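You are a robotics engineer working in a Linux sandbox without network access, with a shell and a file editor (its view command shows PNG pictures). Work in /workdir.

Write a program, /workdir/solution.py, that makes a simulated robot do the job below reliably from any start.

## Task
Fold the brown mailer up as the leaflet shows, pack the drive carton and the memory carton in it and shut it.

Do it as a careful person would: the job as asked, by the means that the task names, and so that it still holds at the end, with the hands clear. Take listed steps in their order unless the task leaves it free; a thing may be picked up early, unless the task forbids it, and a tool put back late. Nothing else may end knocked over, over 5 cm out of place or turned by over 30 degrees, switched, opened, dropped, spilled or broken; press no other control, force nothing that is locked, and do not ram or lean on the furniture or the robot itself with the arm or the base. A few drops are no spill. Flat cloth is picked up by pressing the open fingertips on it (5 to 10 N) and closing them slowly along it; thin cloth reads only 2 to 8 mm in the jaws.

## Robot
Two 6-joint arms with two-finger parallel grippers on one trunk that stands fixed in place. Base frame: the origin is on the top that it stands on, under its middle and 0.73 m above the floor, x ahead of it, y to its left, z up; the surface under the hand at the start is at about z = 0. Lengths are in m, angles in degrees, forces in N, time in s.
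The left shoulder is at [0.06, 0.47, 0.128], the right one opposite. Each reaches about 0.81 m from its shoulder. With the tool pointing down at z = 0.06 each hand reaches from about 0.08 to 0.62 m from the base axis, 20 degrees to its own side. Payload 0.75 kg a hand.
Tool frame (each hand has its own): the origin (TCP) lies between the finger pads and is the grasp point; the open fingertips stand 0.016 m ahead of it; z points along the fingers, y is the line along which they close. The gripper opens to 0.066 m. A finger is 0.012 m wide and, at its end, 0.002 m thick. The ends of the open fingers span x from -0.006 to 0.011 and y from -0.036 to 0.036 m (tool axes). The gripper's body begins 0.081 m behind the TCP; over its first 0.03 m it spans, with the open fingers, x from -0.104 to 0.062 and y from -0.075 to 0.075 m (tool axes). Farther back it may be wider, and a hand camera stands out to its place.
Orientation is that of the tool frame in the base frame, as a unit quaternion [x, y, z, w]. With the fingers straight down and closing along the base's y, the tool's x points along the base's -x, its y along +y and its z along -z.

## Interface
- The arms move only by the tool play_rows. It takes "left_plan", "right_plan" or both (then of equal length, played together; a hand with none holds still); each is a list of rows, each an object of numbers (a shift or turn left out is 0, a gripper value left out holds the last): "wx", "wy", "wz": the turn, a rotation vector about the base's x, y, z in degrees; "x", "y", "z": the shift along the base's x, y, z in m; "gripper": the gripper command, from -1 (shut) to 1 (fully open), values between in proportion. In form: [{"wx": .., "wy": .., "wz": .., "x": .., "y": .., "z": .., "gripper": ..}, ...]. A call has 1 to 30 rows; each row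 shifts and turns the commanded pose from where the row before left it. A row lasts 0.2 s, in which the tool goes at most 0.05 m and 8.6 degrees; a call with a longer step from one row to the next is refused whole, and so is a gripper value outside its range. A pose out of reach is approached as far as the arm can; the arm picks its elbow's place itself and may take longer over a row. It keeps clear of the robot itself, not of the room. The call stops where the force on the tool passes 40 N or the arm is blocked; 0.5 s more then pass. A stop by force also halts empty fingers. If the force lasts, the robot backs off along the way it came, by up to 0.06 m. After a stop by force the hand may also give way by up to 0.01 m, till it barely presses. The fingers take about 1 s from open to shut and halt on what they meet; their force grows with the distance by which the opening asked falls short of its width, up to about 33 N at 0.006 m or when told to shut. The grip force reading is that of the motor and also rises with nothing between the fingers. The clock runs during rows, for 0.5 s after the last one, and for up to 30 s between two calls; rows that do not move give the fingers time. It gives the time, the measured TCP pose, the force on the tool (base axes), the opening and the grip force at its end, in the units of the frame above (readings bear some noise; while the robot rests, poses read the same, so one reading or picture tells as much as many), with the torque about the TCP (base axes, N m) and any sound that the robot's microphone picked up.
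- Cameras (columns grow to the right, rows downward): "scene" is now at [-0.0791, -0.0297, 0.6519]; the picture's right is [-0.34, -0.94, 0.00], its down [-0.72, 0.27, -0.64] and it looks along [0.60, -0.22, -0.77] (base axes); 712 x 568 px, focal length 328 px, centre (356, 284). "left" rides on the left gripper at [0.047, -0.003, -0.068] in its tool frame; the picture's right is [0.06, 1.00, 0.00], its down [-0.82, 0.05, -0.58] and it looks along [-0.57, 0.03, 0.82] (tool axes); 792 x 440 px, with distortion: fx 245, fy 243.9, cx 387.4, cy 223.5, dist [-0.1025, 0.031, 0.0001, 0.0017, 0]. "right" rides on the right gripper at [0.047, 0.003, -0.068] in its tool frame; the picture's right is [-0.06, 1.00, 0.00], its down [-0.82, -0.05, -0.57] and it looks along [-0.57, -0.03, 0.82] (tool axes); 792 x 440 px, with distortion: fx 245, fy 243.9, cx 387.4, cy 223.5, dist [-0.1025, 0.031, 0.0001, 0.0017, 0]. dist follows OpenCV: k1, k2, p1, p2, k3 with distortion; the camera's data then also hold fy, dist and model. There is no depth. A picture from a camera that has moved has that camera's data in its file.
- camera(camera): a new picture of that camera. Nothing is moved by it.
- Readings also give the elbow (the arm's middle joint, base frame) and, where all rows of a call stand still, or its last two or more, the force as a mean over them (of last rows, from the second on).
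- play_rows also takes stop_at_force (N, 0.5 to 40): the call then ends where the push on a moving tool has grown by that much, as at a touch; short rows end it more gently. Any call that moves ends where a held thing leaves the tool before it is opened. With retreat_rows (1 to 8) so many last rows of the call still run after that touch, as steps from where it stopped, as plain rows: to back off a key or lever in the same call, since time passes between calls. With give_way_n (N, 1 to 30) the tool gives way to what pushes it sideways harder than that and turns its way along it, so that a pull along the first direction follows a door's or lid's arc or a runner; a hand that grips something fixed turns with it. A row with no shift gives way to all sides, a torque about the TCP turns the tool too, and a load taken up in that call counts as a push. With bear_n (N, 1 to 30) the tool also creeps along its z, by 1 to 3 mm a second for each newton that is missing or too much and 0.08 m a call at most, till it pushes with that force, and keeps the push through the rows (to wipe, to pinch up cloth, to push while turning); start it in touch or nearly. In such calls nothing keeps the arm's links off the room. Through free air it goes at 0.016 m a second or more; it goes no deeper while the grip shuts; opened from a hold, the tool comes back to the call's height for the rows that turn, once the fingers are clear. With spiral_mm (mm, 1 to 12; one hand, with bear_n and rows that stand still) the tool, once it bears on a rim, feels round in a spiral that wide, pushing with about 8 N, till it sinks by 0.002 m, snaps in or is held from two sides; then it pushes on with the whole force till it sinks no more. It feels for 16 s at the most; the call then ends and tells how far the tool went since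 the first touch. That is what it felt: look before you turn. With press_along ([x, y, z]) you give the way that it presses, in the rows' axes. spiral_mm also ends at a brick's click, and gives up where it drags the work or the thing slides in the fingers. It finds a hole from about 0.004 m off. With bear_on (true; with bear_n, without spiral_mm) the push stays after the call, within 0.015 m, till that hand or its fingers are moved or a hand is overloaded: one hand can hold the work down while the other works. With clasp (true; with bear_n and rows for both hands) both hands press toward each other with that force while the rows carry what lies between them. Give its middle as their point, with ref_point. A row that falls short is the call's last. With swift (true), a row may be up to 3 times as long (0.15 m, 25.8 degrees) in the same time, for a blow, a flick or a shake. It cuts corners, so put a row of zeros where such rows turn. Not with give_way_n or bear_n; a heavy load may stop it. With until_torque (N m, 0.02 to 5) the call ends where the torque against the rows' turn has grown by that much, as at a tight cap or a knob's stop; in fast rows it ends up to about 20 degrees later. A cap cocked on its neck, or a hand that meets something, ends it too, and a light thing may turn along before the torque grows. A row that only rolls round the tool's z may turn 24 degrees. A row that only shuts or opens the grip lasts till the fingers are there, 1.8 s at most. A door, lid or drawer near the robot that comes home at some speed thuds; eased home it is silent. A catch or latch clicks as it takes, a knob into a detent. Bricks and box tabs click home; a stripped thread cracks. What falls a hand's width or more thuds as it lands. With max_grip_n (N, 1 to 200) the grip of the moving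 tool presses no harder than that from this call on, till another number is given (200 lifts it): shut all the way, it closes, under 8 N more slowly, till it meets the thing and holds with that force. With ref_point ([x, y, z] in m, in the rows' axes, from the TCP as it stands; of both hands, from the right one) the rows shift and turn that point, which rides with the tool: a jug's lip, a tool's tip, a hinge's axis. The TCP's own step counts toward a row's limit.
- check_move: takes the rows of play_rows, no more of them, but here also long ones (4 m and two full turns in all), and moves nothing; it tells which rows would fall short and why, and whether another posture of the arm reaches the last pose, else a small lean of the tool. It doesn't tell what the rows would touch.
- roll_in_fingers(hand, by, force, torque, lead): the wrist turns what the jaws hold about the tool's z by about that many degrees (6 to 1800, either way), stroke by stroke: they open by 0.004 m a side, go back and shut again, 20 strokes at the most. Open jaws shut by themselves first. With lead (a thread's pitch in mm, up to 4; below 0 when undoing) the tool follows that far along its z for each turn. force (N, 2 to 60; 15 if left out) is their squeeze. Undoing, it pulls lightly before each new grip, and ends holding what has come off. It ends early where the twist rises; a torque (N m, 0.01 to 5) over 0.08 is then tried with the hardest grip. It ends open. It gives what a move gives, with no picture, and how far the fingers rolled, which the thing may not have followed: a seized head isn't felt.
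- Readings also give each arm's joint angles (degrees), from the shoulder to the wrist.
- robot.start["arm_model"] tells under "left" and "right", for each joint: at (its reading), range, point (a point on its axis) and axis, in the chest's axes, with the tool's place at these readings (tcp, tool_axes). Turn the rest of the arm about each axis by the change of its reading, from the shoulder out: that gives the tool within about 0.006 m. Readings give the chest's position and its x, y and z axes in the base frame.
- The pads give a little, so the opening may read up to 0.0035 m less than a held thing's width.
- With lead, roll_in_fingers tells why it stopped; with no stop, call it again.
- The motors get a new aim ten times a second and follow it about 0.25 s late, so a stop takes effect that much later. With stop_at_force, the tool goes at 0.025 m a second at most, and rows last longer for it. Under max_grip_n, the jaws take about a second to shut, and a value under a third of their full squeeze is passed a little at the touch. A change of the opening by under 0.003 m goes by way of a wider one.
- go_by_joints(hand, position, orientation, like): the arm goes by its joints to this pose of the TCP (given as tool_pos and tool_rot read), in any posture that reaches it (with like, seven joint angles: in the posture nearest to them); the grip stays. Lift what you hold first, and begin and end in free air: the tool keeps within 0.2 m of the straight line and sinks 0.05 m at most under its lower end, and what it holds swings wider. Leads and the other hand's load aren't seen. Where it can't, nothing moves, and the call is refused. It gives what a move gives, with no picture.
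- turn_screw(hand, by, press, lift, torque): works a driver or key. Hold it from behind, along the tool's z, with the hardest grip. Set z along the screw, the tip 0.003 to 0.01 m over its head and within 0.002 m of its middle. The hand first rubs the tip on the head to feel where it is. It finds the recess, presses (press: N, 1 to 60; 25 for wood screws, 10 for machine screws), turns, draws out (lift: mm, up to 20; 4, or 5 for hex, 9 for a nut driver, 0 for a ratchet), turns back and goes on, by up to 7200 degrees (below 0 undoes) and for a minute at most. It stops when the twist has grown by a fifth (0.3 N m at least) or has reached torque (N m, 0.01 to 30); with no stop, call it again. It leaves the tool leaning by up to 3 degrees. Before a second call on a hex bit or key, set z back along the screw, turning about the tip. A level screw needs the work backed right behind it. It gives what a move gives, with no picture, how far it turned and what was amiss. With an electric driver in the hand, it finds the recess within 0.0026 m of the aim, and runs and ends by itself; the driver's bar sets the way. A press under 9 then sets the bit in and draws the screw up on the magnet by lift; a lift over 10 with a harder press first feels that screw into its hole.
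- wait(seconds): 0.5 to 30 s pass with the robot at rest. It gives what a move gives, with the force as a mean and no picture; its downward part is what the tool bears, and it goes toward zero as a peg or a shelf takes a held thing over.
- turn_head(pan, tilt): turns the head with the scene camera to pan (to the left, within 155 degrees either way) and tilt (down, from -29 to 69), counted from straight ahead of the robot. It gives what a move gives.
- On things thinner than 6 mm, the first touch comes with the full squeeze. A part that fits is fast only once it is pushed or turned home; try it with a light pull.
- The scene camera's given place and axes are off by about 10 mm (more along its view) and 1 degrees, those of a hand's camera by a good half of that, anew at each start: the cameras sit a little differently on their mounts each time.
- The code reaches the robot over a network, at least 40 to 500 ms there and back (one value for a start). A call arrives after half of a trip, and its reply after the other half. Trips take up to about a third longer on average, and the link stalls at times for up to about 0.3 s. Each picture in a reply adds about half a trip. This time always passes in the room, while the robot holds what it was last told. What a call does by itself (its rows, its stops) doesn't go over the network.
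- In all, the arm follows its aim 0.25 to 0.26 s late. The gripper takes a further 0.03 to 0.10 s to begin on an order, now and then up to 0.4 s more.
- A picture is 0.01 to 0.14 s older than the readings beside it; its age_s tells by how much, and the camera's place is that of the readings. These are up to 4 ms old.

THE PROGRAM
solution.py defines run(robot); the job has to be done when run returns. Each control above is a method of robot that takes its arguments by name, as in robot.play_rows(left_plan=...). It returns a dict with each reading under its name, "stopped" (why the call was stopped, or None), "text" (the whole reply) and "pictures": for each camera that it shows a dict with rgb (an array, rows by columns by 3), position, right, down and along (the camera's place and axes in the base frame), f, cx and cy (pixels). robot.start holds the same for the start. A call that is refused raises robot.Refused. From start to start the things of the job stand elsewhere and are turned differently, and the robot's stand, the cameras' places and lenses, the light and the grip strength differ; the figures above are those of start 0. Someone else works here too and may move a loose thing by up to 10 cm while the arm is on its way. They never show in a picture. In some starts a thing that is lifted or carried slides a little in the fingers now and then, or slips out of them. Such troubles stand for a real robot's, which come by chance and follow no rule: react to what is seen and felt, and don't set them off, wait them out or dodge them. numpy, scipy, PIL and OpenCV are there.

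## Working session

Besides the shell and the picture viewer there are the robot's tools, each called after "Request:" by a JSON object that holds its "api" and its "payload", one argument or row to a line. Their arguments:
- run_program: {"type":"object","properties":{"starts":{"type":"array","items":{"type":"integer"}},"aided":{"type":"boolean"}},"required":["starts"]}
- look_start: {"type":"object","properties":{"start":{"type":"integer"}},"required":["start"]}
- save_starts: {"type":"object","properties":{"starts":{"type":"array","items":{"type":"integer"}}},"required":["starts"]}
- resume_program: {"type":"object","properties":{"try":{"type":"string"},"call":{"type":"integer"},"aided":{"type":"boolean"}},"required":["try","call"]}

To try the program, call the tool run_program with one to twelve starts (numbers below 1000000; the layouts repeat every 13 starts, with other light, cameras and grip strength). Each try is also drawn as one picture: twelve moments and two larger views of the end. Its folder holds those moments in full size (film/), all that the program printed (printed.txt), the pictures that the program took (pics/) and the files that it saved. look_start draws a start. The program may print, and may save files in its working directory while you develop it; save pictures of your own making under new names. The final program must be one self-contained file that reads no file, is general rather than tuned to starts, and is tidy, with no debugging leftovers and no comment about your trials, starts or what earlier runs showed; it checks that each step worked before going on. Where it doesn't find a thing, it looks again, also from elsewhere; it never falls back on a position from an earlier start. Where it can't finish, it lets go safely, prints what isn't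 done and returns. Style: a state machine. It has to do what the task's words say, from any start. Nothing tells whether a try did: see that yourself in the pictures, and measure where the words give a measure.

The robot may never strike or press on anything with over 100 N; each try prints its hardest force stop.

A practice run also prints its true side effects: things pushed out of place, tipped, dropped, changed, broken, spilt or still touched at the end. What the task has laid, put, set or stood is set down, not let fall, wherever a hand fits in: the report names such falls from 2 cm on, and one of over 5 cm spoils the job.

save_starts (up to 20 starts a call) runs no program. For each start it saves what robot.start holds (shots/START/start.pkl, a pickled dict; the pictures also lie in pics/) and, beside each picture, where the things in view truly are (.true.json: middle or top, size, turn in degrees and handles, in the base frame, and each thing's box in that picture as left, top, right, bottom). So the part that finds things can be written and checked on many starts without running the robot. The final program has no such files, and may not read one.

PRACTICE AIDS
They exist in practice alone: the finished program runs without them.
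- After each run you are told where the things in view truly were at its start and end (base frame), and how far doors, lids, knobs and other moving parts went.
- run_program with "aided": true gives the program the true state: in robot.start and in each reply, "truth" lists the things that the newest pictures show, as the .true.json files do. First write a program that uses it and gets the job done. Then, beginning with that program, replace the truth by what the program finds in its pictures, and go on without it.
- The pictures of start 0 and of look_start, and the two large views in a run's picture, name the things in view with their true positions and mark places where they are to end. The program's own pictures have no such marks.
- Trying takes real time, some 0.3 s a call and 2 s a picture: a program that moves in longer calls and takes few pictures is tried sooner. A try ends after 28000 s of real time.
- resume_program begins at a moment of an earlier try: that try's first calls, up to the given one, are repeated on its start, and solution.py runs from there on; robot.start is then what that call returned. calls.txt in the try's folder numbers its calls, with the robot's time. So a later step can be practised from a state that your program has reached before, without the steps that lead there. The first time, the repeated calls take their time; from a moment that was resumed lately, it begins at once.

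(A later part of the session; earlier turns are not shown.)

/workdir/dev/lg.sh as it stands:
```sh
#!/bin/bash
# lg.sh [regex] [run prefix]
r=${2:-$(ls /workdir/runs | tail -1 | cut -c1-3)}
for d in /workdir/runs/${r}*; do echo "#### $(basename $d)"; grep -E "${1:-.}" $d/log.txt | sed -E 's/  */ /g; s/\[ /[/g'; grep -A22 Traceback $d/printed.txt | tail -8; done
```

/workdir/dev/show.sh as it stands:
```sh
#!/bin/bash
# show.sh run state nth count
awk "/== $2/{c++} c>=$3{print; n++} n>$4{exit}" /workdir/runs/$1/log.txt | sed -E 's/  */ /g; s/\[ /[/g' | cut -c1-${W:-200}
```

```bash
cd /workdir; for s in 17 18; do echo "### $s"; W=190 dev/show.sh 088_start$s fold_wings 1 62; done
```

```text
### 17
254 == fold_wings clock 593
255 look fold_wings+2 fit 1.26 (259 -3 y-0.4 t0 l0 r0) err [2 0 0] [0 0 1]
256 mv fold_wings+4 L[-61 126 182] e[-2 1 -2] F[3 -3 7] o40.5 R[-59 -126 185] e[0 0 2] F[2 0 6] o39.6
257 look fold_wings+4 fit 1.21 (259 -3 y-0.4 t0 l0 r0) err [2 0 0] [0 0 0]
258 mv fold_wings+6 L[-60 118 139] e[-1 0 0] F[2 -2 7] o40.5 R[-59 -119 138] e[0 -2 -1] F[0 0 7] o39.6
259 mv fold_wings+7 L[-60 119 137] e[-1 1 -3] F[1 2 5] o1.9/33 R[-59 -119 137] e[0 -1 -2] F[1 0 9] o2.0/33
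260 mv fold_wings+12 L[-39 85 141] e[4 1 -1] F[-6 20 -6] o2.0/33 R[-41 -85 142] e[1 0 0] F[-4 -18 -6] o2.1/33
261 mv fold_wings+12 L[16 87 83] e[-1 1 -2] F[-19 21 2] o2.0/33 R[17 -86 83] e[0 0 -2] F[-16 -20 1] o2.1/33
262 look fold_wings+13 fit 1.28 (232 0 y-0.0 t0 l0 r0) err [2 0 0] [0 0 0] l.w=90/88 r.w=90/88
262 == fold_flap clock 615
263 mv leave_wing+2 L[17 87 83] e[-1 1 -2] F[-7 9 2] o35.9
264 mv leave_wing+4 L[50 84 97] e[-1 -2 -5] F[-22 20 0] o35.9
265 mv leave_wing+5 L[49 158 98] e[-3 2 -4] F[19 -15 -4] o35.9
266 mv fold_flap+4 R[-17 -84 81] e[-4 -2 -4] r[-2 0 0] F[11 10 -1] o2.1/32
267 mv fold_flap+6 L[40 190 171] e[0 0 1] F[18 -1 0] o49.6
268 look fold_flap+7 fit 1.22 (227 6 y-18.9 t0 l0 r0) err [2 1 0] [0 0 1] Lid=54/57
270 mv fold_flap+9 L[65 102 148] e[0 0 -1] F[-9 4 8] o49.6
271 mv fold_flap+10 L[66 72 149] e[1 0 0] F[-10 6 8] o49.6
272 mv fold_flap+11 L[67 71 149] e[2 -1 0] F[-6 4 5] o1.9/32
273 mv leave_wing+2 R[18 -90 81] e[-3 -4 -4] F[5 11 -2] o35.8
274 mv leave_wing+4 R[53 -88 100] e[-1 0 -2] F[-9 -14 2] o35.8
275 mv leave_wing+5 R[51 -161 97] e[-4 -3 -5] F[8 14 -5] o35.8
278 mv fold_flap+14 R[-38 0 94] e[1 0 -1] F[4 -8 0] o0.2
279 mv fold_flap+15 R[-35 -1 84] e[-5 -1 1] F[-4 -1 10] o0.2
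280 mv fold_flap+16 L[59 75 103] e[1 3 -5] F[-12 4 0] o2.6/33
281 mv fold_flap+18 L[48 81 90] e[2 9 -9] F[-13 7 -1] o4.4/33 R[-36 -1 84] e[-5 -1 0] F[-3 -1 8] o0.2
282 look fold_flap+19 fit 1.29 (227 11 y-15.4 t0 l0 r0) err [3 0 -3] [-2 2 -1] Lid=62/56 Flap=93/100
282 == shut_lid clock 665
283 mv shut_lid+3 L[57 76 84] e[6 4 13] F[-16 14 13] o8.7/34 R[-32 2 83] e[-5 2 8] F[-4 4 14] o0.2
284 mv shut_lid+5 L[61 78 71] e[4 6 -1] F[16 -3 -4] o9.8/0 R[-33 0 79] e[-7 0 6] F[-5 -4 14] o0.2
285 mv shut_lid+6 L[46 110 93] e[-3 2 -4] F[12 -7 -5] o9.8/0
286 mv shut_lid+7 R[-31 1 73] e[-6 1 8] F[-4 0 13] o0.2
287 look shut_lid+8 fit 1.29 (226 11 y-9.9 t0 l0 r0) err [1 -3 0] [0 0 -1] Lid=82/67 Flap=?/100
288 mv shut_lid+9 L[42 60 116] e[2 0 1] F[-12 9 1] o0.0
289 mv shut_lid+10 L[43 56 71] e[1 -4 15] F[7 -3 18] o0.0
290 mv shut_lid+11 L[40 59 98] e[-2 -1 -2] F[-3 0 -10] o0.0 R[-28 1 103] e[-3 1 -7] F[0 2 -9] o0.2
291 mv shut_lid+12 L[10 275 196] e[-1 -5 6] F[-1 -1 -10] o0.0 R[111 -284 196] e[2 -2 6] F[1 3 -8] o0.2
292 look shut_lid+13 fit 1.29 (227 14 y-9.2 t0 l0 r0) err [2 0 0] [0 0 0]
PRINT shut_lid: the lid does not stay shut
292 == recover clock 694
293 mv withdraw+7 L[13 266 203] e[0 -5 8] F[10 -8 6] o0.0
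294 mv withdraw+8 L[14 277 188] e[0 1 -2] F[-5 2 -2] o0.0
295 mv withdraw+7 R[110 -294 205] e[3 -5 7] F[2 4 -8] o0.2
296 mv withdraw+8 R[102 -288 187] e[-2 -2 -3] F[0 -2 6] o0.2
297 look recover+17 fit 1.29 (227 14 y-9.1 t0 l0 r0) err [1 0 0] [0 0 0]
297 == press_tabs clock 700
297 == fetch clock 700
298 mv fetch+2 L[14 277 191] e[-1 1 1] F[1 1 -7] o0.0 R[106 -284 192] e[1 2 2] F[-6 -8 -7] o0.2
299 look fetch+3 fit 1.30 (227 14 y-9.1 t0 l0 r0) err [1 0 0] [0 0 0]
299 == take_wall clock 703
301 mv take_wall+3 R[29 -93 83] e[-1 1 0] F[-9 -15 -1] o44.8
302 look take_wall+3 fit 1.27 (222 17 y-11.1 t0 l0 r0) err [1 0 0] [0 0 1] Flap=2/84
304 mv take_wall+3 R[29 -95 81] e[-1 -1 -2] F[1 2 -7] o45.3
305 !! take_wall+4 stopped in row 7 (right hand): the force on the tool passed its limit at 51 N [] [-2.4 1.9 -1.3] [-5.9 -5.5 1.5]
306 !! take_wall+4 stopped in row 6 (right hand): the force on the tool passed its limit at 49 N [] [-2.7 1.3 -2.3] [-3. -5.5 -0.1]
307 !! take_wall+4 stopped in row 8 (right hand): the force on the tool passed its limit at 42 N [] [-2.2 1.1 -1.7] [-3.2 -5.6 1.8]
307 mv take_wall+4 R[6 -87 58] e[0 0 0] F[-2 -6 2] o44.0
PRINT take_wall: a hand does not get where it should: stopped in row 8 (right hand): the force on the tool passed its limit at 42 N
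307 == recover clock 722
308 mv withdraw+7 L[12 276 185] e[1 0 0] F[0 0 1] o0.0
309 mv withdraw+8 L[11 275 187] e[1 0 -3] F[0 -1 -10] o0.0
310 mv withdraw+7 R[44 -91 170] e[4 2 2] F[0 2 -8] o44.4
311 mv withdraw+8 R[116 -284 192] e[-4 0 2] F[7 11 4] o44.4
### 18
318 == fold_wings clock 611
319 look fold_wings+2 fit 1.31 (266 13 y-0.4 t0 l0 r0) err [1 0 0] [0 0 0]
322 mv fold_wings+4 L[-71 127 183] e[-1 1 0] F[6 -15 2] o40.0 R[-70 -125 180] e[0 0 -4] F[1 -2 6] o40.2
323 look fold_wings+4 fit 1.29 (266 13 y-0.4 t0 l0 r0) err [1 0 0] [0 0 0]
324 mv fold_wings+6 L[-69 120 141] e[-2 2 1] F[0 -2 7] o40.0 R[-68 -118 141] e[-1 0 2] F[-1 1 7] o40.2
325 mv fold_wings+7 L[-69 120 139] e[-1 2 -1] F[1 -3 9] o2.0/32 R[-68 -117 140] e[0 0 1] F[1 3 9] o1.6/32
326 mv fold_wings+12 L[-40 85 145] e[2 1 3] F[-4 16 -7] o2.1/32 R[-44 -83 146] e[-1 2 4] F[-5 -14 -5] o1.7/32
327 mv fold_wings+12 L[16 88 86] e[-2 1 2] F[-17 20 0] o2.1/32 R[15 -84 90] e[-2 2 5] F[-17 -18 3] o1.7/32
328 look fold_wings+13 fit 1.23 (230 1 y-0.6 t0 l0 r0) err [4 -1 -3] [0 2 -1] l.w=89/88 r.w=89/88
328 == fold_flap clock 633
329 mv leave_wing+2 L[17 86 88] e[-1 0 3] F[-16 17 2] o36.1
330 mv leave_wing+4 L[48 84 104] e[-4 -2 2] F[-22 19 0] o36.1
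331 mv leave_wing+5 L[52 160 95] e[-1 4 -7] F[19 -15 -4] o36.1
332 mv fold_flap+4 R[-11 -85 85] e[-3 -1 0] r[-2 1 0] F[13 11 -1] o1.7/32
333 mv fold_flap+6 L[42 190 170] e[2 0 0] F[19 -2 -1] o50.0
334 look fold_flap+7 fit 1.18 (229 4 y-18.9 t0 l0 r0) err [1 2 0] [0 0 0] Lid=56/57
336 mv fold_flap+9 L[61 101 153] e[-1 -1 0] F[-9 2 8] o50.0
340 mv fold_flap+10 L[60 71 155] e[-2 -1 2] F[5 -3 4] o50.0
341 mv fold_flap+11 L[59 71 154] e[-3 -1 1] F[3 -3 5] o1.8/32
342 mv leave_wing+2 R[17 -87 86] e[-4 -2 1] F[6 11 -3] o35.7
343 mv leave_wing+4 R[53 -87 103] e[-2 0 1] F[-9 -15 1] o35.7
344 mv leave_wing+5 R[53 -159 99] e[-2 -2 -3] F[9 14 -5] o35.7
348 mv fold_flap+14 R[-41 1 96] e[-2 1 0] F[0 -8 -3] o0.1
349 mv fold_flap+15 R[-35 1 89] e[-5 1 6] F[-7 7 12] o0.1
350 mv fold_flap+16 L[54 76 105] e[-4 4 -3] F[-12 1 1] o2.5/32
351 mv fold_flap+18 L[41 82 93] e[-4 10 -6] F[-13 4 0] o4.4/32 R[-32 0 89] e[-1 0 5] F[-5 1 8] o0.1
352 look fold_flap+19 fit 1.19 (227 10 y-16.7 t0 l0 r0) err [-3 0 -1] [-1 1 -5] Lid=62/56 Flap=98/100
352 == shut_lid clock 680
353 mv shut_lid+3 L[48 83 72] e[-3 11 1] F[-14 8 2] o4.9/32 R[-26 1 85] e[1 1 9] F[-2 2 12] o0.1
354 mv shut_lid+5 L[54 82 71] e[-4 10 -2] F[12 3 0] o9.8/1 R[-28 1 81] e[-3 1 8] F[-6 -1 17] o0.1
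355 mv shut_lid+6 L[42 114 92] e[-8 6 -5] F[13 -7 -7] o9.8/0
356 mv shut_lid+7 R[-25 2 77] e[0 2 12] F[-3 2 15] o0.1
357 look shut_lid+8 fit 1.17 (224 13 y-13.0 t0 l0 r0) err [-9 -2 0] [0 0 -6] B=85/87 Lid=84/74 Flap=89/100
358 mv shut_lid+9 L[41 60 118] e[1 0 3] F[-12 8 1] o0.0
359 mv shut_lid+10 L[44 57 67] e[2 -3 11] F[6 -1 16] o0.0
360 mv shut_lid+11 L[42 58 97] e[0 -2 -3] F[-1 0 -9] o0.0 R[-23 0 107] e[2 0 -3] F[0 1 -11] o0.1
361 mv shut_lid+12 L[1 272 195] e[3 -7 5] F[1 -2 -10] o0.0 R[126 -275 195] e[0 2 5] F[1 2 -9] o0.1
362 look shut_lid+13 fit 1.36 (232 12 y-8.1 t0 l0 r0) err [-2 -2 0] [0 0 -1]
PRINT The mailer is folded, packed and shut.
362 == end clock 706
```

```bash
cd /workdir; dev/lg.sh "PRINT" 088 | cut -c1-170; W=210 dev/show.sh 088_start29 roll_inner 1 50
```

```text
#### 088_start13
PRINT stow: the drive carton does not lie in the box
PRINT The mailer is folded, packed and shut.
#### 088_start14
PRINT grip_front: the front wall is not gripped
PRINT grip_front: the front wall is not gripped
PRINT shut_lid: the lid does not stay shut
PRINT take_wall: a hand does not get where it should: stopped in row 8 (right hand): the force on the tool passed its limit at 40 N
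PRINT take_wall: a hand does not get where it should: stopped in row 8 (right hand): the force on the tool passed its limit at 43 N
PRINT take_wall: a hand does not get where it should: stopped in row 8 (right hand): the force on the tool passed its limit at 44 N
PRINT take_wall: a hand does not get where it should: stopped in row 8 (right hand): the force on the tool passed its limit at 47 N
PRINT take_wall: a hand does not get where it should: stopped in row 8 (right hand): the force on the tool passed its limit at 45 N
PRINT Not done: lid
#### 088_start15
PRINT grip_front: the front wall is not gripped
PRINT grip_front: the front wall is not gripped
PRINT grip_front: the front wall is not gripped
PRINT grip_front: the front wall is not gripped
PRINT grip_front: the front wall is not gripped
PRINT Not done: back wall, right wall, left wall, drive carton, memory carton, lid
#### 088_start17
PRINT shut_lid: the lid does not stay shut
PRINT take_wall: a hand does not get where it should: stopped in row 8 (right hand): the force on the tool passed its limit at 42 N
PRINT take_wall: a hand does not get where it should: stopped in row 8 (right hand): the force on the tool passed its limit at 43 N
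PRINT take_wall: a hand does not get where it should: stopped in row 8 (right hand): the force on the tool passed its limit at 42 N
PRINT take_wall: a hand does not get where it should: stopped in row 8 (right hand): the force on the tool passed its limit at 46 N
PRINT take_wall: a hand does not get where it should: stopped in row 3 (right hand): the force on the tool passed its limit at 50 N
PRINT Not done: lid
#### 088_start18
PRINT press_tabs: the tabs of the right wall do not click
PRINT The mailer is folded, packed and shut.
#### 088_start20
PRINT stow: the drive carton does not lie in the box
PRINT shut_lid: the lid does not stay shut
PRINT take_wall: a hand does not get where it should: stopped in row 8 (right hand): the force on the tool passed its limit at 40 N
PRINT take_wall: a hand does not get where it should: stopped in row 8 (right hand): the force on the tool passed its limit at 42 N
PRINT take_wall: a hand does not get where it should: stopped in row 8 (right hand): the force on the tool passed its limit at 41 N
PRINT take_wall: a hand does not get where it should: stopped in row 8 (right hand): the force on the tool passed its limit at 43 N
PRINT take_wall: a hand does not get where it should: stopped in row 3 (right hand): the force on the tool passed its limit at 45 N
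PRINT Not done: lid
#### 088_start22
PRINT The mailer is folded, packed and shut.
#### 088_start24
PRINT The mailer is folded, packed and shut.
#### 088_start25
PRINT roll_inner: a hand does not get where it should: stopped in row 2 (right hand): the force on the tool passed its limit at 40 N
PRINT press_tabs: the tabs of the left wall do not click
PRINT recover: the mailer is not seen
PRINT recover: the mailer is not seen
PRINT recover: the mailer is not seen
PRINT recover: the mailer is not seen
PRINT Not done: drive carton, memory carton, lid
#### 088_start29
PRINT grip_front: the front wall is not gripped
PRINT grip_front: the front wall is not gripped
PRINT roll_inner: a hand does not get where it should: stopped in row 8 (right hand): the held thing left the tool; the commanded pose is now the measured one
PRINT roll_inner: a hand does not get where it should: stopped in row 3 (right hand): the force on the tool passed its limit at 48 N
PRINT recover: a hand does not get where it should: stopped in row 3 (right hand): the force on the tool passed its limit at 44 N
PRINT recover: a hand does not get where it should: stopped in row 3 (right hand): the force on the tool passed its limit at 51 N
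PRINT recover: a hand does not get where it should: stopped in row 3 (right hand): the force on the tool passed its limit at 40 N
PRINT Not done: right wall, left wall, drive carton, memory carton, lid
161 == roll_inner clock 357
163 mv roll_inner+6 R[-4 -191 44] e[-1 1 2] F[8 3 0] o49.0
164 mv roll_inner+10 R[-2 -117 75] e[1 3 0] F[6 -12 4] o48.9
165 mv roll_inner+12 L[55 37 56] e[45 -21 -7] r[-3 -9 2] F[16 -2 -5] o2.2/32
166 look roll_inner+12 fit 1.14 (436 25 y-0.8 t91 l1 r-1) err [-7 1 -4] [0 0 -2] F=84/83 B=88/89 r.be=90/90 r.S=90/89 r.top=10/4 r.in=5/3
167 mv roll_inner+13 R[-3 -73 56] e[2 4 -3] F[7 -17 5] o53.6
168 look roll_inner+14 fit 1.10 (431 28 y-1.4 t91 l1 r-0) err [0 0 -1] [0 0 0] Lid=3/5 r.top=89/67 r.in=9/20
169 !! roll_inner+15 stopped in row 6 (right hand): the held thing left the tool [] [2.4 -1.7 1.3] [3.1 10.2 -1. ]
170 !! roll_inner+15 stopped in row 8 (right hand): the held thing left the tool [] [-1.4 4.4 3.1] [0.6 2.2 0.9]
171 !! roll_inner+15 stopped in row 12 (right hand): the held thing left the tool [] [0. 3.3 3.4] [-0.7 -4. 0.2]
172 !! roll_inner+15 stopped in row 11 (right hand): the held thing left the tool [] [-0.2 2.7 0.8] [-1.7 -5.9 0.9]
173 mv roll_inner+15 R[-7 -81 21] e[5 0 -9] F[-3 -7 1] o37.2
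174 look roll_inner+16 fit 1.11 (434 45 y10.5 t89 l2 r-1) err [-5 -1 -4] [0 1 -2] B=87/87 Lid=6/5 r.top=88/82 r.in=44/42
175 !! roll_inner+17 stopped in row 5 (right hand): the held thing left the tool [] [1.4 0.6 1.3] [4.5 9.2 -0.6]
176 !! roll_inner+17 stopped in row 2 (right hand): the held thing left the tool [] [1.2 -3.4 3.1] [-0.1 -0.3 -0.5]
177 !! roll_inner+17 stopped in row 13 (right hand): the held thing left the tool [] [1.7 -0.9 0.3] [-1.2 -3.4 0.2]
178 !! roll_inner+17 stopped in row 12 (right hand): the held thing left the tool [] [1.4 0.8 2. ] [0.5 -3.3 0.2]
179 !! roll_inner+17 stopped in row 8 (right hand): the held thing left the tool [] [-0.5 1. 0.8] [-0.4 -4.6 0.7]
179 mv roll_inner+17 R[-19 -92 9] e[0 0 0] F[1 -4 1] o29.5
PRINT roll_inner: a hand does not get where it should: stopped in row 8 (right hand): the held thing left the tool; the commanded pose is now the measured one
179 == recover clock 410
180 mv withdraw+5 R[-18 -94 7] e[0 -2 -2] F[-1 -2 -2] o36.6
181 mv withdraw+7 R[97 -90 72] e[-8 6 1] F[-12 -2 0] o35.8
182 mv withdraw+8 R[130 -299 153] e[10 2 1] F[-9 1 1] o35.7
183 look recover+6 fit 0.76 (433 33 y12.7 t83 l13 r-1) err [-17 5 -13] [6 5 -7] F=89/94 B=76/75 Lid=9/4 l.w=6/0 r.be=80/90 r.S=53/91 r.in=47/42
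183 == raise_side clock 418
186 mv raise_side+9 R[36 -200 -25] e[1 0 0] F[5 5 -26] o0.0
187 mv raise_side+11 R[41 -112 88] e[4 -5 2] F[-4 -9 14] o0.0
188 mv raise_side+13 R[32 -174 72] e[-3 1 2] F[1 6 -16] o0.0
189 look raise_side+14 fit 0.96 (436 25 y10.6 t85 l18 r-4) err [-12 2 -10] [3 4 -4] F=86/92 r.S=53/43 r.top=52/82
189 == roll_inner clock 434
190 !! roll_inner+6 ['right hand out of reach, approached as far as the arm can: row 17 (row']
191 !! roll_inner+6 ['right hand out of reach, approached as far as the arm can: row 1 (row ']
192 !! roll_inner+6 ['right hand out of reach, approached as far as the arm can: row 1 (row ']
193 !! roll_inner+6 ['right hand out of reach, approached as far as the arm can: row 1 (row ']
193 mv roll_inner+6 R[-23 -243 47] e[-18 -51 5] F[-1 4 -14] o49.4
194 mv roll_inner+10 R[-46 -158 95] e[-41 -37 27] F[1 -6 11] o49.4
195 mv roll_inner+12 L[96 5 58] e[40 -22 8] r[-3 -5 7] F[2 11 0] o2.0/32
196 look roll_inner+12 fit 0.62 (456 5 y13.2 t90 l23 r0) err [-39 10 -18] [7 9 -11] F=79/88 B=77/82 Lid=12/2 r.w=-2/0
197 mv roll_inner+12 L[67 44 57] e[34 -21 5] r[-2 -5 7] F[5 -1 1] o2.0/32
198 look roll_inner+12 fit 0.79 (447 0 y13.1 t90 l10 r-1) err [-23 5 -13] [7 5 -10] F=77/83 B=82/85 Lid=12/2
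199 mv roll_inner+13 R[-37 -89 123] e[-29 -55 13] F[1 -10 11] o50.8
200 look roll_inner+14 fit 0.89 (442 -3 y11.5 t89 l12 r-2) err [-18 2 -11] [5 3 -8] Lid=10/2 r.S=52/90 r.top=53/69 r.in=47/19
201 mv roll_inner+15 R[-41 -91 115] e[-23 -85 -27] F[1 -11 13] o36.9
202 look roll_inner+16 fit 0.87 (434 -2 y11.1 t85 l14 r-3) err [-13 0 -11] [4 2 -6] F=86/88 B=77/81 Lid=6/1 r.w=33/0 r.S=54/93 r.top=65/86
203 !! roll_inner+17 stopped in row 1 (right hand): the held thing left the tool [] [0.5 1.2 -0.2] [-4.2 -1.5 -1.6]
204 !! roll_inner+17 stopped in row 4 (right hand): the force on the tool passed its limit at 56 N [] [0.4 2.5 0.5] [-5.1 -6.3 0.6]
205 !! roll_inner+17 stopped in row 3 (right hand): the force on the tool passed its limit at 48 N [] [-0.7 -1.1 0.7] [-3. -4.2 4.8]
205 mv roll_inner+17 R[-90 -142 149] e[0 0 0] F[4 -4 4] o34.5
PRINT roll_inner: a hand does not get where it should: stopped in row 3 (right hand): the force on the tool passed its limit at 48 N
205 == recover clock 472
```

```bash
cd /workdir; W=200 dev/show.sh 088_start25 roll_inner 3 75 | grep -v "withdraw+8" | head -70
```

```text
167 == roll_inner clock 407
169 mv roll_inner+6 L[-4 192 42] e[0 0 0] F[8 -4 -1] o49.4
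170 mv roll_inner+10 L[-4 118 69] e[0 -3 2] F[7 11 2] o49.3
171 mv roll_inner+12 R[-9 -98 10] e[9 -1 -2] r[0 -1 0] F[7 0 -2] o8.4/30
172 mv roll_inner+12 R[-12 -98 6] e[14 -1 -4] r[0 -2 -1] F[13 -1 1] o8.4/30
173 mv roll_inner+12 R[-12 -98 5] e[16 0 -4] r[0 -2 -1] F[15 -3 2] o8.4/30
174 look roll_inner+12 fit 1.24 (401 3 y1.4 t89 l-2 r-0) err [-1 -1 0] [0 0 0] l.fe=90/90 l.be=90/90 l.S=90/89
175 mv roll_inner+13 L[-6 79 52] e[-2 2 -7] F[6 22 2] o50.6
176 look roll_inner+14 fit 1.24 (405 2 y-1.2 t88 l-2 r0) err [-2 1 0] [0 0 0] l.top=65/67 l.in=20/19
177 mv roll_inner+15 L[-9 81 24] e[3 0 -6] F[7 18 10] o37.4
178 look roll_inner+16 fit 1.27 (417 -5 y-7.0 t86 l-1 r1) err [-1 2 2] [2 1 -1] l.top=67/81 l.in=54/41
179 !! roll_inner+17 stopped in row 5 (left hand): the held thing left the tool [] [4.3 -9.6 -1.8] [-1. -4.9 -0.6]
182 mv roll_inner+17 L[-19 89 12] e[-1 0 0] F[-5 4 4] o22.2
183 mv roll_inner+18 L[-20 97 32] e[-2 2 0] F[-2 -15 -7] o10.5/1
184 look roll_inner+19 fit 1.28 (404 4 y-0.7 t88 l-2 r0) err [-1 -2 0] [0 0 0] l.top=63/78 l.in=116/100 r.top=63/80 r.in=116/100
185 mv seat_tabs+3 L[-15 98 7] e[-1 3 0] F[0 -8 -5] o8.9/26
186 mv seat_tabs+4 L[-16 98 7] e[-1 3 0] F[-2 -11 -3] o9.7/10
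187 mv seat_tabs+6 L[-13 102 15] e[3 -8 5] F[1 12 4] o12.1
188 mv seat_tabs+8 L[-16 96 8] e[0 -1 1] F[-8 -14 -2] o20.4
188 == leave_wall clock 456
189 mv leave_wall+2 L[-16 98 8] e[0 0 1] F[-7 -14 -4] o55.2
190 look leave_wall+3 fit 1.23 (402 8 y-0.8 t88 l-2 r-0) err [-2 -1 1] [0 0 0] l.top=55/80 l.in=101/100
191 mv leave_wall+4 L[14 95 90] e[-1 0 0] F[-9 -6 -2] o55.1
192 mv leave_wall+5 L[71 227 58] e[11 -3 -2] F[-6 7 10] o55.1
193 look leave_wall+6 fit 1.16 (401 9 y-0.3 t88 l-2 r-0) err [-3 0 1] [0 0 0] l.fe=83/90 l.S=52/90 l.top=38/80 l.in=68/100
193 == set_down clock 466
194 mv set_down+2 R[-46 -114 100] e[9 -1 -2] r[-1 -1 0] F[0 -14 11] o8.2/30
195 mv set_down+3 R[-11 -102 16] e[2 0 9] r[0 -1 -1] F[-4 -5 2] o54.8
196 mv set_down+4 R[31 -102 83] e[2 -1 -3] r[0 0 0] F[-14 -13 -2] o55.5
197 mv set_down+5 R[57 -201 148] e[-3 -1 -2] r[0 1 1] F[9 10 2] o55.5
198 look set_down+7 fit 0.47 (256 0 y-2.2 t0 l0 r0) err [8 76 -198] [-24 39 -57] F=74/85 B=74/86 l.be=82/90 r.S=87/90 r.top=38/80 r.in=84/100
198 == press_tabs clock 480
202 mv press_tabs+7 L[31 94 76] e[1 0 0] F[-2 1 -10] o0.1
203 look press_tabs+7 fit 0.47 (256 -2 y-2.2 t0 l0 r0) err [7 76 -197] [-24 39 -58]
204 mv press_tabs+9 L[32 94 53] e[2 1 3] F[2 -3 7] o0.1
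205 mv press_tabs+10 L[63 200 152] e[3 0 2] F[12 -12 1] o0.1
209 mv press_tabs+7 L[14 94 73] e[-1 1 -3] F[12 -15 0] o0.1
210 look press_tabs+7 fit 0.49 (256 -5 y-1.9 t0 l0 r0) err [3 74 -197] [-24 39 -57]
212 mv press_tabs+7 L[15 92 78] e[0 -1 2] F[-3 4 2] o0.1
213 mv press_tabs+9 L[13 96 49] e[-2 3 -1] F[0 -2 6] o0.1
214 mv press_tabs+10 L[59 201 147] e[-1 1 -3] F[12 -11 1] o0.1
PRINT press_tabs: the tabs of the left wall do not click
214 == recover clock 515
215 mv withdraw+7 L[64 213 214] e[4 1 -2] F[0 0 -10] o0.1
217 mv withdraw+7 R[55 -208 220] e[0 3 1] F[0 2 -10] o55.5
219 look recover+17 fit 0.36 (256 -5 y-1.9 t0 l0 r0) err [5 164 -233] [-14 38 -39]
PRINT recover: the mailer is not seen
219 == recover clock 523
220 mv withdraw+7 L[15 296 193] e[-2 2 2] F[11 -9 7] o0.1
222 mv withdraw+7 R[35 -284 188] e[-2 -3 -1] F[8 8 5] o55.5
224 look recover+17 fit 0.37 (256 -5 y-1.9 t0 l0 r0) err [-7 162 -233] [-15 39 -38]
PRINT recover: the mailer is not seen
224 == recover clock 531
225 mv withdraw+7 L[19 287 193] e[-1 -2 1] F[-8 8 -9] o0.1
227 mv withdraw+7 R[39 -275 194] e[0 2 1] F[-6 -3 -5] o55.5
229 look recover+17 fit 0.36 (256 -5 y-1.9 t0 l0 r0) err [6 164 -231] [-14 38 -39]
PRINT recover: the mailer is not seen
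229 == recover clock 538
230 mv withdraw+7 L[18 293 190] e[-1 1 0] F[10 -8 5] o0.1
232 mv withdraw+7 R[36 -282 184] e[-1 -2 -3] F[2 3 0] o55.5
234 look recover+17 fit 0.37 (256 -5 y-1.9 t0 l0 r0) err [-8 162 -233] [-15 39 -38]
PRINT recover: the mailer is not seen
234 == give_up clock 546
235 mv withdraw+7 L[24 289 192] e[1 -1 1] F[-11 7 -9] o0.1
237 mv withdraw+7 R[42 -274 198] e[2 2 4] F[-6 -8 -8] o55.5
PRINT Not done: drive carton, memory carton, lid
```

```bash
cd /workdir; cat dev/tt.py | head -30; python3 dev/tt.py 088 | cut -c1-220
```

```text
import sys,glob,pickle,numpy as np
for run in sorted(sum([glob.glob('/workdir/runs/%s*'%a) for a in sys.argv[1:]],[])):
    out={-1:[],1:[]}; side=-1
    for f in sorted(glob.glob(run+'/look_*.pkl')):
        d=pickle.load(open(f,'rb')); T=d['true']; w=d['where']
        if w.startswith('fold_ears') and out[-1]: side=1
        if w[:4] in('roll','seat') or w in ('hand_over+9','set_down+4'): out[side].append('F%.0f B%.0f %.0f/%.0f'%(T.get('front',0),T.get('back',0),T.get(('top',side),-1),T.get(('inner',side),-1)))
    for s in out:
        if out[s]: print(run[-11:],'RL'[s>0],' | '.join(out[s]))
088_start13 R F82 B91 3/2 | F82 B91 69/16 | F83 B91 83/56 | F83 B91 69/111 | F83 B90 74/106
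088_start13 L F0 B89 5/3 | F83 B0 76/11 | F0 B89 83/34 | F0 B90 70/109
088_start14 R F84 B90 6/4 | F85 B90 74/10 | F86 B90 97/24 | F85 B91 69/109 | F84 B91 80/100
088_start14 L F0 B90 5/3 | F0 B90 73/10 | F0 B90 88/30 | F0 B90 69/109
088_start17 R F86 B89 8/4 | F86 B89 80/10 | F85 B90 97/28 | F84 B91 71/110 | F84 B91 81/99
088_start17 L F0 B91 6/3 | F0 B90 75/10 | F0 B90 88/32 | F0 B90 70/108
088_start18 R F82 B91 3/2 | F82 B91 68/19 | F83 B90 80/53 | F83 B91 69/111 | F83 B89 70/110
088_start18 L F0 B90 7/5 | F0 B90 75/17 | F83 B90 82/66 | F0 B90 70/108
088_start20 R F85 B90 7/4 | F85 B91 75/10 | F86 B90 98/26 | F84 B91 81/100 | F84 B91 81/99
088_start20 L F0 B90 6/4 | F0 B90 73/10 | F0 B90 88/35 | F0 B90 78/101
088_start22 R F84 B90 8/4 | F85 B90 76/10 | F88 B90 93/29 | F89 B91 69/110 | F84 B91 81/99
088_start22 L F0 B91 9/6 | F0 B91 72/11 | F0 B91 88/27 | F0 B91 70/109
088_start24 R F87 B90 6/3 | F87 B90 81/10 | F87 B90 100/33 | F88 B91 69/109 | F84 B91 80/100
088_start24 L F0 B90 6/5 | F0 B90 79/10 | F84 B0 89/54 | F0 B90 77/104
088_start25 R F79 B88 10/6 | F78 B91 66/31 | F78 B91 55/78 | F81 B91 54/122 | F82 B89 60/120
088_start25 L F0 B89 4/3 | F0 B89 65/20 | F0 B89 67/54 | F82 B88 63/116
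088_start29 R F84 B88 10/5 | F84 B91 89/9 | F84 B87 88/44 | F79 B77 52/47 | F77 B82 52/47 | F80 B82 53/47 | F86 B77 65/46
```

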